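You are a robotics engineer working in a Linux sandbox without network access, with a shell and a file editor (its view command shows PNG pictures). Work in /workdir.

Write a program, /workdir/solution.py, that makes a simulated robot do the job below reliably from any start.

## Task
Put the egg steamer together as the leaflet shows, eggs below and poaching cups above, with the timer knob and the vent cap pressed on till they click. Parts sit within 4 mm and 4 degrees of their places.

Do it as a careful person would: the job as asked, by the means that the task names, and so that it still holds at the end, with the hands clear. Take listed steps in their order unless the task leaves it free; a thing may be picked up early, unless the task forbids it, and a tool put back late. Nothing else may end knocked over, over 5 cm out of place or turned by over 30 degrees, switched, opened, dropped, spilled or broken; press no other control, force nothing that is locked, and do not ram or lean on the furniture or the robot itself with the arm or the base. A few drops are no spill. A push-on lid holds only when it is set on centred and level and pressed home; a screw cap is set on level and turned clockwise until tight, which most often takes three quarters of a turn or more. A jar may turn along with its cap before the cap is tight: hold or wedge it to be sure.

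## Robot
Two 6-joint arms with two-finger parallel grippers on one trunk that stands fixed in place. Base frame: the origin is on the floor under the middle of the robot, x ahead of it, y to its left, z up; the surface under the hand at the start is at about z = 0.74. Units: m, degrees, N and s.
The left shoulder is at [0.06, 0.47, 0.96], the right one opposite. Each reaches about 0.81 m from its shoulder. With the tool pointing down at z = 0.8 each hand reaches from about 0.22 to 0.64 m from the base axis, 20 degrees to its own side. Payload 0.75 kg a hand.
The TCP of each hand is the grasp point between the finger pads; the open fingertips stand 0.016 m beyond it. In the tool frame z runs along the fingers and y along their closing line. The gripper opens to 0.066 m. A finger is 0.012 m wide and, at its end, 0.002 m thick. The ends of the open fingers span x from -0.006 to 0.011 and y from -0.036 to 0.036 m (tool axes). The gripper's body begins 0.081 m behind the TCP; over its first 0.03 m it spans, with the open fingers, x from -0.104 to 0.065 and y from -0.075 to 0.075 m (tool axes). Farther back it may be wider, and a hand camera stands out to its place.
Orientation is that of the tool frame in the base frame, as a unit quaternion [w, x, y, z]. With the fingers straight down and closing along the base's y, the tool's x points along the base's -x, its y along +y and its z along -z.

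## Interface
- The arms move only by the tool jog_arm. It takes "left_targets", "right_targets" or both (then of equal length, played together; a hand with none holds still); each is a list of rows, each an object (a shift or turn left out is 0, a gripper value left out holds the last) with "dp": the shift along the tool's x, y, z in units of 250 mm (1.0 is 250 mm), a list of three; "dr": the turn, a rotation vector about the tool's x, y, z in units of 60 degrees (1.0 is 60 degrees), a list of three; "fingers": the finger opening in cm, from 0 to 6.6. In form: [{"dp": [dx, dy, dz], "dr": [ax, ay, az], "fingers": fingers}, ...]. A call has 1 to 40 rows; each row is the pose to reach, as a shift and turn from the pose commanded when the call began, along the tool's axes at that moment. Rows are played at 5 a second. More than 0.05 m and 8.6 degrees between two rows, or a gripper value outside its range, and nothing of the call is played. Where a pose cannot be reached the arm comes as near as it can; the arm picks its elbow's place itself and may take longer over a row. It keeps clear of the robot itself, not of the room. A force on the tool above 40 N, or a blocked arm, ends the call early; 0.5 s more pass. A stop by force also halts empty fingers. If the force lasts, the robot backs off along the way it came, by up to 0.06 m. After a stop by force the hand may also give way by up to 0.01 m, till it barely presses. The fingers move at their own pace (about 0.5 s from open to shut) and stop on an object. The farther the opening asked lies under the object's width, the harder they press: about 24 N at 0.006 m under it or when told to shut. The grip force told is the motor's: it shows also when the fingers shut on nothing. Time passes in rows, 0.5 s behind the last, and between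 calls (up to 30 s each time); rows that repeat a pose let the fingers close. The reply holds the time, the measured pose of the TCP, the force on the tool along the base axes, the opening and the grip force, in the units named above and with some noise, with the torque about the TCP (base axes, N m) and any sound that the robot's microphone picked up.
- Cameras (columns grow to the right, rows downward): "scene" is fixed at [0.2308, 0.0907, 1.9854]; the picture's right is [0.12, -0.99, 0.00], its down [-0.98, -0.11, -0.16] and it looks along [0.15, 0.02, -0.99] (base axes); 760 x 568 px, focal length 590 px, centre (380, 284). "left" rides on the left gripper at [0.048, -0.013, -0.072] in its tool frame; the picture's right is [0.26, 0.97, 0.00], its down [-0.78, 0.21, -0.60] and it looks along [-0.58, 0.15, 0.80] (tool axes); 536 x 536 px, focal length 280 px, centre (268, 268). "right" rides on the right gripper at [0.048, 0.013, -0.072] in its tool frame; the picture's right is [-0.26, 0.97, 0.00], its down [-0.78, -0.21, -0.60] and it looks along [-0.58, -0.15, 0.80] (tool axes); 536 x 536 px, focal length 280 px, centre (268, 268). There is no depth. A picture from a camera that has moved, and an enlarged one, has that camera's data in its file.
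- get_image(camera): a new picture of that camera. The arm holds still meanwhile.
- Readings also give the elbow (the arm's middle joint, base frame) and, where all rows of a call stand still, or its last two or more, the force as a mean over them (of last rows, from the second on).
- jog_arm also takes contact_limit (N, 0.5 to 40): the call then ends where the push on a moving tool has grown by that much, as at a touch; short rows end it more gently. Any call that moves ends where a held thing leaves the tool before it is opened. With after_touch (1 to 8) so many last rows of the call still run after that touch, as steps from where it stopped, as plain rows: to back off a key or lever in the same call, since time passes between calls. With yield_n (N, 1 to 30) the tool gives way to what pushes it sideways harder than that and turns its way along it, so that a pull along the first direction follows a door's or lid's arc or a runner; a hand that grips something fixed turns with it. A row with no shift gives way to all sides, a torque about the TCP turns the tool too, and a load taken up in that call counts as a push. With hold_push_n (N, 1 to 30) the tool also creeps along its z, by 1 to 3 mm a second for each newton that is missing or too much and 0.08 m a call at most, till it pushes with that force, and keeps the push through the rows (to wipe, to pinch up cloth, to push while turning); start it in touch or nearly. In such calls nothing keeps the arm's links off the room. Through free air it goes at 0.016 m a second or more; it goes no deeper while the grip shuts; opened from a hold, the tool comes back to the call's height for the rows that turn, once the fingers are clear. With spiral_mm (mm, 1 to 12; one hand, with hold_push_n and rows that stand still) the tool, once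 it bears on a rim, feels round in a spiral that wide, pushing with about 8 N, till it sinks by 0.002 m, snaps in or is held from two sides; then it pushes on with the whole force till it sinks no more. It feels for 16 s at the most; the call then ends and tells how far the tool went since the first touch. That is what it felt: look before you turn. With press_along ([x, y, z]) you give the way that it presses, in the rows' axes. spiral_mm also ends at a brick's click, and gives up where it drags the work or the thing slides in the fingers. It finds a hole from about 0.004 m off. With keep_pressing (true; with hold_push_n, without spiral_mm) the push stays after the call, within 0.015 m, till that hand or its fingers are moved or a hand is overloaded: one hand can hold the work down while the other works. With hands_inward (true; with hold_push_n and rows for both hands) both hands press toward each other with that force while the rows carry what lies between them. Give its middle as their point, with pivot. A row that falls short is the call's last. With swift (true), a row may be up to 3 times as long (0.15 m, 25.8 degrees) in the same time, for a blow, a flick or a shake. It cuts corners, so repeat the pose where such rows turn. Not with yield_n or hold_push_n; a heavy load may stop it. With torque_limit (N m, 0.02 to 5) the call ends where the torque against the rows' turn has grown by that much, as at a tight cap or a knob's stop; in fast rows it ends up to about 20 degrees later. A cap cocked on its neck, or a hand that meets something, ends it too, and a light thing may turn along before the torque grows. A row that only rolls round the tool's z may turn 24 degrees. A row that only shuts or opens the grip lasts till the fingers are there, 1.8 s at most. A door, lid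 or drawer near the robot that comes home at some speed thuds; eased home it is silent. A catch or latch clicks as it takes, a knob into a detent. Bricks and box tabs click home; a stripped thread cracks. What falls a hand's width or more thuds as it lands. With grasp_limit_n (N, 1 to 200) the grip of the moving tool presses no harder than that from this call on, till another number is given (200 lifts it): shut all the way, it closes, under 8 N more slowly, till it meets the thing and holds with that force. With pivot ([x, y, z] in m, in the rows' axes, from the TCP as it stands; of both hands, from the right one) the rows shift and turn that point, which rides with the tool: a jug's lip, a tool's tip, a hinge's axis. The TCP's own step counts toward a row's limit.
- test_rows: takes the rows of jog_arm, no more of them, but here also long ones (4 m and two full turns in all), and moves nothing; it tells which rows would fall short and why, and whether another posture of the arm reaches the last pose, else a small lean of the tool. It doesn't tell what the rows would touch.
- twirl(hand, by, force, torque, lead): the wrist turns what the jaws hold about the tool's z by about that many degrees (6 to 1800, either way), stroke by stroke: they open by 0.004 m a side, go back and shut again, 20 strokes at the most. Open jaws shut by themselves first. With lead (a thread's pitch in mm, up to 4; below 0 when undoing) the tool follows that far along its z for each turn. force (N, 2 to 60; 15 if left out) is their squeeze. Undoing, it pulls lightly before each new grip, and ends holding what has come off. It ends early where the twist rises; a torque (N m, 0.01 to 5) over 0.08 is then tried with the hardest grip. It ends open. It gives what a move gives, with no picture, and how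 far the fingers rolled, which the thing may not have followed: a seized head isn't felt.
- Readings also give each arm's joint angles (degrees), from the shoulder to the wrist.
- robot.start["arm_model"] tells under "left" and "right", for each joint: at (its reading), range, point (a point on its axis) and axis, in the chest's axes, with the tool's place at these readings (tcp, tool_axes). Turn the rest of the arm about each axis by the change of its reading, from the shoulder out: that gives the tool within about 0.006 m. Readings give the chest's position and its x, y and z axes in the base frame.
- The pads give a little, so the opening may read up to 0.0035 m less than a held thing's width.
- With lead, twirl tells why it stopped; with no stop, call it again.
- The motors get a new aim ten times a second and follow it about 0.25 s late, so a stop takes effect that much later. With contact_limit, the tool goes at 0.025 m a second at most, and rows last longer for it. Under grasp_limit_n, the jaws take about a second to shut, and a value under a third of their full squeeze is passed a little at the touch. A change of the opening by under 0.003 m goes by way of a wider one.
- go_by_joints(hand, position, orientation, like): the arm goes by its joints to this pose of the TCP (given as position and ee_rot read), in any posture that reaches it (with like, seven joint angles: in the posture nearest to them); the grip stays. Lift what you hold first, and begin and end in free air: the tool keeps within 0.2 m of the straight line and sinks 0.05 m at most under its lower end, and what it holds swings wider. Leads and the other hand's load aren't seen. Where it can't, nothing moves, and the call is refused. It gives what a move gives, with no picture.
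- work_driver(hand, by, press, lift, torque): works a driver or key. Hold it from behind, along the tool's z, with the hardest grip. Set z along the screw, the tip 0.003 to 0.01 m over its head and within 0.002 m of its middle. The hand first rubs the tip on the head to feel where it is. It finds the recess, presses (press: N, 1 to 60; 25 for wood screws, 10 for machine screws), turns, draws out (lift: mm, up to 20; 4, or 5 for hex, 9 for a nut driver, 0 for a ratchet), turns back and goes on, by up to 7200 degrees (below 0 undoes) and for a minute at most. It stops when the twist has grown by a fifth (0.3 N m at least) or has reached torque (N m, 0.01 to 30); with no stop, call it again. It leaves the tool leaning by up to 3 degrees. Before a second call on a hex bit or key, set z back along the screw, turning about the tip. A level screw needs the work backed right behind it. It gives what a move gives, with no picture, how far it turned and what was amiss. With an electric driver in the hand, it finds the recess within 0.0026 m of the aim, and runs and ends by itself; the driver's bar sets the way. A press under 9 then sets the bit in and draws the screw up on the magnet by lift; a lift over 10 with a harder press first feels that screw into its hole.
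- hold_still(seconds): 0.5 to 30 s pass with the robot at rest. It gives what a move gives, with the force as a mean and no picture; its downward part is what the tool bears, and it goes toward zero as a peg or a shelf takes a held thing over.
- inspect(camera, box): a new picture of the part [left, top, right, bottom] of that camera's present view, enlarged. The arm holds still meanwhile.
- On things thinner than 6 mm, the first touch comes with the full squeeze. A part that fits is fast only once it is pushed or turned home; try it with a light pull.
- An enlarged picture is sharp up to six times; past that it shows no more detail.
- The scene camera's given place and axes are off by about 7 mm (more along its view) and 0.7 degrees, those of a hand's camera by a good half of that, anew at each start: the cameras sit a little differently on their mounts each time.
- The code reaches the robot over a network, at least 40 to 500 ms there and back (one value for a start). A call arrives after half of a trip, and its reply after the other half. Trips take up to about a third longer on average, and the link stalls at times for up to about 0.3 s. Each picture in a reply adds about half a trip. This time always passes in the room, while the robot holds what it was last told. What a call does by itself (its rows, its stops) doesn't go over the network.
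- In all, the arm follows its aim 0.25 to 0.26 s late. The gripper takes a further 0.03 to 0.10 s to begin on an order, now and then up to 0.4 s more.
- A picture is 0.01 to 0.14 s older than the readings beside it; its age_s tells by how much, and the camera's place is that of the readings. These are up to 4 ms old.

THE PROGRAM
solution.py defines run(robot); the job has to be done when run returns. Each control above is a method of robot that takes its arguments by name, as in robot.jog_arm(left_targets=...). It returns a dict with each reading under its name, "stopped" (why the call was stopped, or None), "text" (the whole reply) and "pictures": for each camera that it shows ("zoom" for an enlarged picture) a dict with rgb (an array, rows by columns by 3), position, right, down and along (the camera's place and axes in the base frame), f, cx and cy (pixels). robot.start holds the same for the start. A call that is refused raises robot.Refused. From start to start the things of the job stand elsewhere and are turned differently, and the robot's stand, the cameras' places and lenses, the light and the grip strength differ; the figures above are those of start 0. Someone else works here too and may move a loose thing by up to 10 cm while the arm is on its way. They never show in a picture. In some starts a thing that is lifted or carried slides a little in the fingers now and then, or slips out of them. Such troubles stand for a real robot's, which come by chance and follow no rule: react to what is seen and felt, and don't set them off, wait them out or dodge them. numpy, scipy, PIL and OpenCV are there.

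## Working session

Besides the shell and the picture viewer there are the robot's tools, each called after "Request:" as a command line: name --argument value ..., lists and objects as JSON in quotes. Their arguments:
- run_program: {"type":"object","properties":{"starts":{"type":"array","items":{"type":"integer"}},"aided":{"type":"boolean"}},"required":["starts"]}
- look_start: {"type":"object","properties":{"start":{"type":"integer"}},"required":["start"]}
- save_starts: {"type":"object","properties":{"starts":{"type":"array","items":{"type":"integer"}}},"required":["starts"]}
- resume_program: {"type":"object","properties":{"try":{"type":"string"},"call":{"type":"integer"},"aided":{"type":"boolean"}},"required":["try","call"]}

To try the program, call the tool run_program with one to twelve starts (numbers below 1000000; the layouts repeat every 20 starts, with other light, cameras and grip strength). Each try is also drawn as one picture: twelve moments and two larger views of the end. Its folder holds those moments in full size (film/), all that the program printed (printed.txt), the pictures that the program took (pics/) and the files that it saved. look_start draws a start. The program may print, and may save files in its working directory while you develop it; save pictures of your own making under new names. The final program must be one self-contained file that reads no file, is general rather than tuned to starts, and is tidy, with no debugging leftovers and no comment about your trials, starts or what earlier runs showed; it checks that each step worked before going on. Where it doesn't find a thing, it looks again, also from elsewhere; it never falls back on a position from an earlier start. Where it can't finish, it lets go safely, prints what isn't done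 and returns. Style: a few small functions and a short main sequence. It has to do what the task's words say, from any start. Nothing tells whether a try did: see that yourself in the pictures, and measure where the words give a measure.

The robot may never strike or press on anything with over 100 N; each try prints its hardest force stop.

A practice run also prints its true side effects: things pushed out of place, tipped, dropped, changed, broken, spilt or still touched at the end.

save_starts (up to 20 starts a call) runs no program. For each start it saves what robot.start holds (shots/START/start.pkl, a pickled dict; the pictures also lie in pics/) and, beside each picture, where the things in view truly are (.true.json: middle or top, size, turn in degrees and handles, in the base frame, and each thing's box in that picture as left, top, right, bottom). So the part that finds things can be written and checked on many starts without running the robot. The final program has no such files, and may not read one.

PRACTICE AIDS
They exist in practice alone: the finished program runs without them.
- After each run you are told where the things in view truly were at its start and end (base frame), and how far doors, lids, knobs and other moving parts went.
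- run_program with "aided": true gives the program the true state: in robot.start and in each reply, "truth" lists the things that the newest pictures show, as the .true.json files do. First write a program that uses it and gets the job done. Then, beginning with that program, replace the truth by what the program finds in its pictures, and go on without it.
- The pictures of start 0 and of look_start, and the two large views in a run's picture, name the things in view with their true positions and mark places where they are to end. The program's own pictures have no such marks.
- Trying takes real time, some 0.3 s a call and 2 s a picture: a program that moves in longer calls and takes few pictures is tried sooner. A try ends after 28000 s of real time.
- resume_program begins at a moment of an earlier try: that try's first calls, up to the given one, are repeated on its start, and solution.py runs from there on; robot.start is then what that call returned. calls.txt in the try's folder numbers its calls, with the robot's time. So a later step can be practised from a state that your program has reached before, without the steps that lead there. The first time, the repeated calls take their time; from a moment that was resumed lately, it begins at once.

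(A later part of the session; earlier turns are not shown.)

```bash
cd /workdir; wc -l dev/*.py; cat tmp/ed.py; cat mk.sh
```

```text
   106 dev/a_math.py
   169 dev/b_shape.py
   121 dev/c_parts.py
   220 dev/d_vision.py
   270 dev/e_arm.py
    87 dev/f_room.py
   130 dev/g_sight.py
   139 dev/h_find.py
   149 dev/i_bench.py
   269 dev/j_plan.py
   202 dev/k_act.py
   187 dev/l_job.py
    31 dev/x1.py
    60 dev/x10.py
    24 dev/x11.py
     7 dev/x12.py
    18 dev/x13.py
    31 dev/x2.py
    21 dev/x3.py
    74 dev/x4.py
    22 dev/x5.py
    15 dev/x6.py
    46 dev/x7.py
    16 dev/x8.py
    22 dev/x9.py
    56 dev/x_lib.py
   128 dev/z_debug.py
  2620 total
import os
os.chdir('/workdir/dev')
def sub(f,a,b):
    s=open(f).read();assert s.count(a)==1,(f,a,s.count(a));open(f,'w').write(s.replace(a,b))
def cut(f,a,b,new):
    s=open(f).read();i=s.index(a);j=s.index(b,i+1) if b else len(s);open(f,'w').write(s[:i]+new+s[j:])
#!/bin/bash
cd /workdir; if [ "$1" = final ]; then cat dev/[a-w]_*.py > solution.py; else cat dev/[a-w]_*.py dev/z_debug.py $2 > solution.py; fi; python -c "import ast;ast.parse(open('/workdir/solution.py').read())"; wc -l solution.py
```

```bash
cd /workdir; cat dev/j_plan.py
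```

```text
# ---------------------------------------------------------------- planning

# How a part is pinched: its width, the good grasps, and ever weaker ones for where there is no other way. A grasp
# is a height on the part's axis, the depth past the TCP that meets it, and the closing line's skew against square.
Pinch = collections.namedtuple("Pinch", "width good makeshift", defaults=[()])
PINCHES = {
    "knob": Pinch(35, [(13, 9, 0)], [(15, 13, 0)]), "beaker": Pinch(38, [(46, 6, 0), (32, 6, 0)], [(54, 13, 0)]),
    "egg": Pinch(41, [(26, 7, 0)], [(27, 6, -25), (27, 6, 25), (29, 14, 0), (35, 11, 0), (40, 10, 0)]),
    "cup": Pinch(46, [(23, 8, 0)], [(26, 13, 0)]), "cap": Pinch(28, [(11, 9, 0)], [(13, 12, 0), (14, 15.5, 0)]),
    "rack": Pinch(17, [(55, 8, 0)]), "ring": Pinch(3, [(48, 6, 0)]), "tier": Pinch(17, [(49, 8, 0)]),
    "lid": Pinch(31, [(77, 9, 0)]), "base": Pinch(5, [(63, 12, 0)]),
}
EGG_ENDS = Pinch(57, [(28.5, 8, 90)])
WALLS = {"ring": (-83.5, 83.5), "base": (-88.6, 88.6)}  # these are pinched so far from their axis
# In the leaflet's order: what bears each part, its places and its height on that, and how deep it goes in.
SEATS = {
    "knob": ("base", [SPINDLE], 34, 11), "beaker": ("base", [WELL], 22, 12), "rack": ("base", [(0, 0)], 40, 12),
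    "egg": ("rack", RACK_HOLES, 6.3, 4), "ring": ("base", [(0, 0)], 58, 7), "tier": ("ring", [(0, 0)], 53, 7),
    "cup": ("tier", TIER_POCKETS, 11, 6), "lid": ("tier", [(0, 0)], 11, 7), "cap": ("lid", [(0, 0)], 85, 8),
}
LEG_COST, BLOCKER_COST = 6, 16
Leg = collections.namedtuple("Leg", "arm first last stop")  # first and last are the tool's poses


class NoWay(Setback):
    """No hand can take a part where it has to go."""


class Stop:
    """A pose where a part may be taken or left. A seat rides on its support."""

    def __init__(self, offset, support=None, depth=0, cost=0):
        self.offset, self.support, self.depth, self.cost = offset, support, depth, cost

    @property
    def pose(self):
        return self.support.pose @ self.offset if self.support else self.offset


def seats(kind, things):
    support, places, height, depth = SEATS[kind]
    return [Stop(shift(*at, height), of_kind(things, support)[0], depth) for at in places]


def opening_for(thing, margin=1):
    return thing.pinch.width + round(3 + 4 * margin)


@functools.cache
def spins(kind):
    """The turns that leave a part looking the same."""
    return np.array([rot_z(angle) for angle in range(0, 360, SYMMETRY.get(kind, 9))])


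@functools.cache
def holds(kind, opening, *grasps):
    """The tool's poses in the part's frame, spins aside."""
    poses = np.reshape([rot_z(around) @ shift(0, aside, height) @ turn([skew, 0, 0]) @ rot_y(lean) @ shift(-2.4, 0, -depth)
                        for around in range(0, SYMMETRY.get(kind, 9), 9)
                        for aside in WALLS.get(kind, [0])
                        for height, depth, skew in grasps
                        for lean in (range(112, 249, 4) if kind in LARGE else range(0, 360, 6 if skew else 3))], (-1, 4, 4))
    return poses[gaps(poses, hand_shape(opening).skin, [Thing(kind, np.eye(4))])[:, 0] > 1]


def backed_off(tools):
    """Where the hand looks from before it goes to these poses: the wrist raised, the fingers dipped."""
    dips = np.zeros_like(tools) + np.eye(4)
    dips[..., :3, :3] = Rotation.from_rotvec(tools[..., 2, :1] * [0, -9, 0], degrees=True).as_matrix()
    return shift(0, 0, 65) @ tools @ shift(0, 0, -HAND) @ dips @ shift(0, 0, HAND)


def strain(arm, tools, margin):
    """How awkward these tool poses are for an arm; infinite where it cannot work."""
    lean = np.degrees(np.arccos(np.clip(-tools[..., 2, 2], -1, 1)))
    slope = np.degrees(np.arcsin(np.clip(np.abs(tools[..., 2, 1]), 0, 1)))
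    costs, level = np.full(lean.shape, np.inf), (lean < 72 - 5 * margin) & (slope < 30 - 8 * margin)
    q = arm.postures(tools[level])
    usable = within_limits(q, margin) & within_limits(arm.postures(backed_off(tools[level])), margin / 2)
    cost = ((lean[level] / 40) ** 2 + (slope[level] / 10) ** 2 + (q[:, 3] / 60) ** 2 + (q[:, 5] / 170) ** 2
            + np.exp((35 - q[:, 2]) / 6) + np.exp((q[:, 1] - 67) / 2) + np.exp((20 - q[:, 4]) / 8))
    costs[level] = np.where(usable, cost, np.inf)
    return costs


def hand_gaps(tools, opening, things):
    """The gaps that the hand leaves to each thing and the table as it comes to these poses."""
    return np.min([gaps(poses, hand_shape(opening).skin, things, 12)
                   for poses in (tools, shift(0, 0, 18) @ tools, backed_off(tools))], axis=0)


def can_give_way(thing):
    return thing.kind in KIT and thing.kind not in LARGE and not thing.seated


def least_gap(margin):
    """The gap that the hand has to keep; with no margin at all it may brush."""
    return 1.5 * margin if margin else -1.8


def crowding(tools, part, things, margin):
    """The cost of the hand's nearness to things; small loose parts can be moved aside at a price."""
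    room = hand_gaps(tools, opening_for(part, margin), things)
    in_the_way = (room < least_gap(margin)) & [*map(can_give_way, things), False]
    least = np.where(in_the_way, 12, room).min(1)
    nearness = 120 / (1 + np.maximum(least, 0)) ** 2 - 20 * np.minimum(least, 0)
    return np.where(least > least_gap(margin), nearness, np.inf) + BLOCKER_COST * in_the_way.sum(1)


def familiarity(tools, tried):
    """A cost for poses like those that have been tried in vain."""
    return sum(3 * np.exp(-(((tools - pose)[..., :3, :] / [0.7, 0.7, 0.7, 25]) ** 2).sum((-1, -2))) for pose in tried)


def cheapest_chain(table, goal_count):
    """(stop, hold, next stop) steps from stop 0 to one of the next goal_count, and their cost.

    table holds the cost of taking or leaving the part at each stop with each hold.
    """
    to_go = np.full(len(table), np.inf)
    to_go[1:goal_count + 1] = 0
    for _ in range(4):
        holding = (table + to_go[:, None]).min(0)
        to_go = np.minimum(to_go, (table + holding).min(1) + LEG_COST)
    chain, here = [], 0
    while 0 < to_go[here] < np.inf:
        hold = np.argmin(table[here] + holding)
        chain.append((here, hold, np.argmin(table[:, hold] + to_go)))
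        here = chain[-1][2]
    return chain, to_go[0]


class Route:
    """The cheapest way of a part to one of the goals, over rests where the hold or the hand changes."""

    def __init__(self, bench, thing, goals, rests, margin):
        self.thing, self.goals, self.margin, self.others = thing, goals, margin, without(bench.things, thing)
        holder = next((arm for arm in bench.arms if arm.load is thing), None)
        good, makeshift = (holds(thing.kind, opening_for(thing), *grasps) for grasps in thing.pinch[1:])
        special = [inv(holder.grasp)] if holder else makeshift if margin < 1 else []
        grips, stops = np.array([*special, *good]), [Stop(thing.pose), *goals, *rests]
        spun = spins(thing.kind) @ grips[:, None]
        costs = np.array([[strain(arm, stop.pose @ spun, margin) + stop.cost for arm in bench.arms] for stop in stops])
        checked = {0} if holder else set()
        if holder:
            costs[0] = np.inf
            costs[0, bench.arms.index(holder), 0, 0] = 0
        else:
            costs[:, :, :len(special)] += LEG_COST * np.linspace(1, 2, len(special))[:, None]
        while True:
            chain, self.cost = cheapest_chain(costs.min(-1).reshape(len(stops), -1), len(goals))
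            unchecked = {k for here, _, there in chain for k in (here, there)} - checked
            if not unchecked:
                break
            k = min(unchecked)
            usable = np.isfinite(costs[k]).any(0)
            tools = stops[k].pose @ spun[usable]
            costs[k][:, usable] += crowding(tools, thing, self.others, margin) + familiarity(tools, bench.tried)
            checked.add(k)
        self.legs = []
        for here, hold, there in chain:
            arm, grip = divmod(hold, len(grips))
            ends = [stops[k].pose @ spun[grip, costs[k, arm, grip].argmin()] for k in (here, there)]
            self.legs.append(Leg(bench.arms[arm], *ends, stops[there]))

    def room(self, things):
        """The gap that the hand and the part leave to each of these things."""
        tools = np.array([pose for leg in self.legs for pose in (leg.first, leg.last)])
        return np.minimum(hand_gaps(tools, opening_for(self.thing, self.margin), things).min(0),
                          gaps([leg.stop.pose for leg in self.legs], self.thing.shape.skin, things).min(0) - 5)[:-1]

    def blockers(self):
        """The small parts that have to be moved aside first."""
        small = list(filter(can_give_way, self.others))
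        return [thing for thing, gap in zip(small, self.room(small)) if gap < least_gap(self.margin)]

    def is_clear_of(self, thing):
        places = np.array([self.thing.middle] + [leg.stop.pose[:3, 3] for leg in self.legs])
        return norm((places - thing.middle)[:, :2], axis=1).min() > self.thing.shape.radius + 50 and self.room([thing])[0] > 10


def level_spots(feet, things):
    """Points on the table and the boards where these feet stand level and safe; wide ones may bridge the holder."""
    tray, furniture = of_kind(things, "tray")[0], of_kind(things, "tray", "board")
    grid = apply(tray.pose, [(x, y, 0) for x in range(-66, 270, 11) for y in range(-594, 595, 22)])
    points = grid[:, None] + feet * [1, 1, 0]
    ground = np.where(apply(inv(tray.pose), points)[..., 0] > -102, 0, -TABLE)
    for level, thing in itertools.product((BOARD, 22), furniture):
        outside = thing.shape.distance(apply(inv(thing.pose), points + UP * (level - 4)))
        ground = np.where(outside < -3, level, np.where(outside < 3, level + 1, ground))
    heights = ground.max(1)
    reach = np.where((ground == heights[:, None] // 2 * 2)[..., None], feet @ circle(1, 12).T, -99).max(1).min(1)
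    safe = (reach > 18) & ((heights < 22) | (np.ptp(feet[:, 0]) > 100)) & (np.abs(grid[:, 1]) < 430)
    return (grid + UP * (heights // 2 * 2)[:, None])[safe]


def rests(thing, things):
    """Stops, well spread, where a part can be left for a while."""
    kind, others, found = thing.kind, without(things, thing), []
    parts = without(others, *of_kind(others, "tray", "board"))
    price = np.array([BLOCKER_COST / 2 if can_give_way(part) and kind in LARGE else 99 for part in parts])
    upright = [rot_z(angle) for angle in range(0, SYMMETRY.get(kind, 1), 24)]
    lying = [] if kind in LARGE else [turn(polar(LYING[kind], angle)) for angle in range(0, 360, 45)]
    for attitude in upright + lying:
        skin, on_side = apply(attitude, thing.shape.skin - UP * MIDDLE[kind]), tilt(attitude) > 1
        bottom = skin[:, 2].min()
        spots = level_spots(skin[skin[:, 2] < bottom + 1] if kind in LARGE else circle(24, 12), others)
        if kind == "egg":
            nests = apply(of_kind(things, "tray")[0].pose, [(*at, 22 - EGG_SINK[int(on_side)]) for at in HOLDER_HOLES])
            spots = np.vstack([nests, spots]) if on_side else nests
        poses = np.array([shift(spot - UP * bottom) for spot in spots]) @ attitude @ shift(0, 0, -MIDDLE[kind])
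        room = gaps(poses, thing.shape.skin, parts, 45)[:, :-1]
        may_roll = on_side & (spots[:, 2] < TABLE + BOARD + 2)
        costs = (room < 7) @ price + 12 / np.where(room < 7, 45, room).min(1) + on_side + 3 * may_roll
        for _ in range(8 if on_side else 60):
            best = costs.argmin()
            if costs[best] < 30:
                found.append(Stop(poses[best], depth=2, cost=costs[best]))
            costs[norm(spots - spots[best], axis=1) < (130 if on_side else 50)] = 99
    return found


def hardest_seat(bench, kind):
    """The free seat that is left when, of all filled, the one easiest to get at is emptied again and again."""
    fixed = [thing for thing in bench.things if not can_give_way(thing)]
    free = {seat: Thing(kind, seat.pose) for seat in seats(kind, fixed)
            if not any(part.seated and norm((seat.pose - part.pose)[:3, 3]) < 15 for part in of_kind(fixed, kind))}
    for filler in free.values():
        filler.seated = True

    def effort(seat):
        part = free[seat]
        tools = (seat.pose @ spins(kind) @ holds(kind, opening_for(part), *part.pinch.good)[:, None]).reshape(-1, 4, 4)
        costs = np.min([strain(arm, tools, 1) for arm in bench.arms], axis=0)
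        usable, others = np.isfinite(costs), fixed + without(free.values(), part)
        return np.min(costs[usable] + crowding(tools[usable], part, others, 1), initial=np.inf)
    while len(free) > 1:
        del free[min(free, key=effort)]
    return next(iter(free))


def best_route(bench, parts, goals, margins=(1, 0.6, 0.3)):
    """The route for whichever of the parts gets to a goal most easily, with the widest margin that leaves one."""
    for margin in margins:
        route = min((Route(bench, part, goals, [], margin) for part in parts), key=lambda route: route.cost)
        for part in parts:
            if route.cost > 2 * LEG_COST + (6 if len(route.legs) == 1 else BLOCKER_COST):
                route = min(route, Route(bench, part, goals, rests(part, bench.things), margin), key=lambda route: route.cost)
        if route.legs:
            return route
    raise NoWay(f"there is no way to move the {parts[0].kind}")


def next_route(bench, parts, goals):
    """The best route or, if that is blocked, the route that takes a blocker aside."""
    routes = [best_route(bench, parts, goals)]
    for _ in range(3):
        for blocker in routes[-1].blockers()[:1]:
            aside = [stop for stop in rests(blocker, bench.things)
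                     if all(route.is_clear_of(Thing(blocker.kind, stop.pose)) for route in routes)]
            routes.append(best_route(bench, [blocker], aside))
    return routes[-1]


def effort_to_take(bench, part):
    """The cost of taking hold of a part where it is; infinite if no hand can."""
    return Route(bench, part, [Stop(part.pose)], [], 0.3).cost
```

```bash
cd /workdir; cat dev/k_act.py
```

```text
# ---------------------------------------------------------------- picking, placing and pressing

SQUEEZE = {"egg": 18}  # N; the other parts take the full grip
RELEASE_HEIGHT = {"egg": 0, "knob": 2, "cap": 2}  # over the seat; 0.9 for the other parts


def roomy_opening(thing, tool, things):
    """The opening that best shares the room between the part inside the fingers and the things outside."""
    def tightness(opening):
        inside = gaps([tool], fingers_shape(opening).skin, [thing])[0, 0]
        return np.exp(-np.r_[inside, hand_gaps(tool[None], opening, without(things, thing))[0]] / 2).sum()
    return min(range(thing.pinch.width + 4, min(thing.pinch.width + 20, OPEN), 3), key=tightness)


def take_hold(bench, thing, leg):
    """Goes to a part, makes sure that it is still there and shuts the fingers on it."""
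    arm, planned, opening = leg.arm, thing.pose, roomy_opening(thing, leg.first, bench.things)
    travel(arm, arm.posture(backed_off(leg.first)), bench.things, opening)
    bench.confirm(thing, arm)
    bench.tried.append(leg.first)
    tool = thing.pose @ inv(planned) @ leg.first
    arm.work, thing.glimpse = thing, None
    arm.land(shift(0, 0, 8) @ tool, UP * FINGER_TIP, 0.9)
    overlap = FINGER_TIP - apply(inv(tool), thing.skin)[:, 2].min()
    arm.sink_to(shift(0, 0, min(overlap - 5.5, 0.8)) @ tool)
    arm.grip(0, grasp_limit_n=SQUEEZE.get(thing.kind, 200))
    if not (arm.squeezes() and 0.8 * thing.pinch.width - 4 < arm.opening < 1.3 * thing.pinch.width + 1):
        arm.grip(opening)
        raise Setback(f"the fingers missed the {thing.kind}")


def pick(bench, thing, leg):
    take_hold(bench, thing, leg)
    leg.arm.load, leg.arm.grasp = thing, inv(leg.arm.tool()) @ thing.pose
    leg.arm.glide(shift(0, 0, 22) @ leg.arm.tool(), 8)


def release(bench, arm):
    arm.load = None
    arm.grip(roomy_opening(arm.work, arm.tool(), bench.things))
    arm.glide(backed_off(arm.tool()), 14)


def turned_like(pose, thing):
    """Of the poses that look the same as this one, the nearest to how the part is turned now."""
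    step = SYMMETRY.get(thing.kind, 0.01)
    return pose @ rot_z(step * round(heading((inv(pose) @ thing.pose)[:3, 0]) / step))


def off_axis(thing, base):
    return (thing.pose - base.pose)[:3, 3] * [1, 1, 0]


def aim(bench, arm, stop):
    """Measures the part in the fingers and returns its goal; a large part keeps to the base's axis as it can."""
    thing, centring = arm.load, 0 * UP
    if stop.support:
        views = bench.steamer_views(stop.support, thing, arm.side)
        centring = -off_axis(stop.support, bench.base) * (thing.kind in LARGE)
    else:
        views = bench.views(ball(thing.middle, thing.shape.radius + 25), arm.side)
    if not arm.squeezes() or (not bench.refit(thing, views) and stop.support):
        raise Setback(f"the {thing.kind} has slipped")
    arm.grasp = inv(arm.tool()) @ thing.pose
    goal = shift(centring / max(norm(centring) / 0.8, 1)) @ turned_like(stop.pose, thing)
    if np.isinf(crowding((goal @ inv(arm.grasp))[None], thing, without(bench.things, thing), 0)[0]):
        raise Setback(f"the {thing.kind} has shifted in the fingers")
    return goal


def line_up(bench, arm, stop):
    """Brings the held part to just above the stop, by eye; returns the tool's pose at which it will be down."""
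    goal, tolerance = aim(bench, arm, stop), 0.4 if stop.support else 1.0
    above = shift(UP * (stop.depth + 4) - arm.sinking_drift())
    for attempt in range(4):
        arm.land(above @ goal @ inv(arm.grasp), arm.grasp[:3, 3], tolerance)
        goal = aim(bench, arm, stop)
        aside, askew = norm((above @ goal - arm.load.pose)[:2, 3]), norm(to_twist(inv(goal) @ arm.load.pose)[3:])
        if max(aside / 1.5, askew / 3) < tolerance * (1 + 0.3 * attempt):
            return goal @ inv(arm.grasp)
    raise Setback(f"the {arm.load.kind} does not line up")


def place(bench, leg):
    arm, stop, thing = leg.arm, leg.stop, leg.arm.load
    bench.tried.append(leg.last)
    travel(arm, arm.posture(shift(0, 0, stop.depth + 16) @ leg.last), bench.things)
    tool = line_up(bench, arm, stop)
    arm.touch_down(shift(0, 0, RELEASE_HEIGHT.get(thing.kind, 0.9)) @ tool)
    if stop.support and (arm.tool() - tool)[2, 3] > 0.5 * stop.depth + 1:
        raise Setback(f"the {thing.kind} does not go in")
    if thing.kind == "egg":
        arm.call(arm.robot.hold_still, seconds=1)
    thing.seated = bool(stop.support)
    thing.seatings += thing.seated
    release(bench, arm)


def withdraw(arm):
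    """Lifts the hand out of any touch, makes its commanded pose known again and notes a lost load."""
    if arm.load and arm.load.clicked:
        arm.load = None
    for _ in range(3):
        with contextlib.suppress(Setback):
            if arm.squeezes() and not arm.load:
                arm.grip(arm.opening + 10)
            height = min(arm.tool()[2, 3] + 40, TABLE + 280)
            arm.send(arm.commands(arm.sweep(arm.joints, raised(arm, arm.joints, height), 12)))
            arm.go_by_joints(arm.joints)
            break
    if arm.load and not arm.squeezes():
        arm.load.pose, arm.load = NOWHERE, None


@contextlib.contextmanager
def with_recovery(arm):
    """Ends the steps inside at a setback, and withdraws the hand."""
    try:
        yield
    except Setback as setback:
        print("Setback:", setback)
        withdraw(arm)


def carry(bench, route):
    """Does a route's first leg; a part that will not go there is set down on the table."""
    thing, arm = route.thing, route.legs[0].arm
    with with_recovery(arm):
        pick(bench, thing, route.legs[0])
    for attempt in range(6):
        if arm.load:
            with with_recovery(arm):
                goals = route.goals if attempt < 3 else rests(thing, bench.things)
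                place(bench, best_route(bench, [thing], goals, [route.margin / 3, 0]).legs[0])
    if arm.load:
        raise Setback(f"the {thing.kind} cannot be set down")
    bench.park()


def pressing_pose(bench, thing):
    """The best arm and tool pose for pressing on a part's top, and the point of the shut fingers that does it."""
    leans = np.arange(-66, 67, 3)
    tips = np.c_[2.95 - 5.25 * np.sign(leans), 0 * leans, 0 * leans + FINGER_TIP]
    top = shift(0, 0, thing.shape.skin[:, 2].max())
    tools = thing.pose @ top @ spins(thing.kind) @ np.array([[rot_y(180 + a) @ shift(-tip)] for a, tip in zip(leans, tips)])
    costs = np.array([strain(arm, tools, 0.5) for arm in bench.arms]) + (leans[:, None] / 25) ** 2
    usable = np.isfinite(costs).any(0)
    costs[:, usable] += np.exp(4 - hand_gaps(tools[usable], 0, without(bench.things, thing)).min(1) / 2)
    arm, lean, spin = np.unravel_index(costs.argmin(), costs.shape)
    return bench.arms[arm], tools[lean, spin], tips[lean]


def press(bench, thing):
    """Presses a push-on part with the shut fingers, harder and harder, until it clicks."""
    arm, tool, tip = pressing_pose(bench, thing)
    arm.work, hold = thing, inv(thing.pose) @ tool
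    with with_recovery(arm):
        travel(arm, arm.posture(backed_off(tool)), bench.things, opening_for(thing))
        bench.confirm(thing, arm)
        arm.land(shift(0, 0, 6) @ thing.pose @ hold, tip, 0.7, opening=0)
        arm.sink_to(thing.pose @ hold)
        touching = arm.commanded()
        for _ in range(4):
            if not thing.clicked:
                arm.push(arm.give(-8 * UP, tip))
        arm.push((touching - arm.commanded())[:3, 3], 8)
        withdraw(arm)
    bench.park()


def slide(bench, thing, goal):
    """Slides and turns a large part a short way, with all that is on it."""
    for leg in Route(bench, thing, [Stop(thing.pose)], [], 0.6).legs:
        with with_recovery(leg.arm):
            take_hold(bench, thing, leg)
            leg.arm.shove(goal @ inv(levelled(thing, goal)) @ leg.arm.tool())
            bench.move(thing, goal)
            release(bench, leg.arm)
    thing.pose = levelled(thing, goal)
    bench.park()


def levelled(thing, seat):
    """A large part's pose with the height and the level of its seat, and with its turn too if the part is round."""
    facing = heading((thing.pose if thing.kind in SYMMETRY else seat)[:3, 0])
    return shift(*thing.middle[:2], seat[2, 3]) @ rot_z(facing)


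def let_go(bench):
    """Lowers what a hand still holds onto what is under it, opens the fingers and parks."""
    for arm in bench.arms:
        if arm.load:
            lowered = [shift(0, 0, -drop) @ arm.load.pose for drop in range(400)]
            drop = np.argmax(gaps(lowered, arm.load.shape.skin, without(bench.things, arm.load)).min(1) < 2)
            with contextlib.suppress(Setback):
                arm.glide(shift(0, 0, -drop) @ arm.tool(), 12)
            arm.load = None
        withdraw(arm)
    with contextlib.suppress(Setback):
        bench.park()
```

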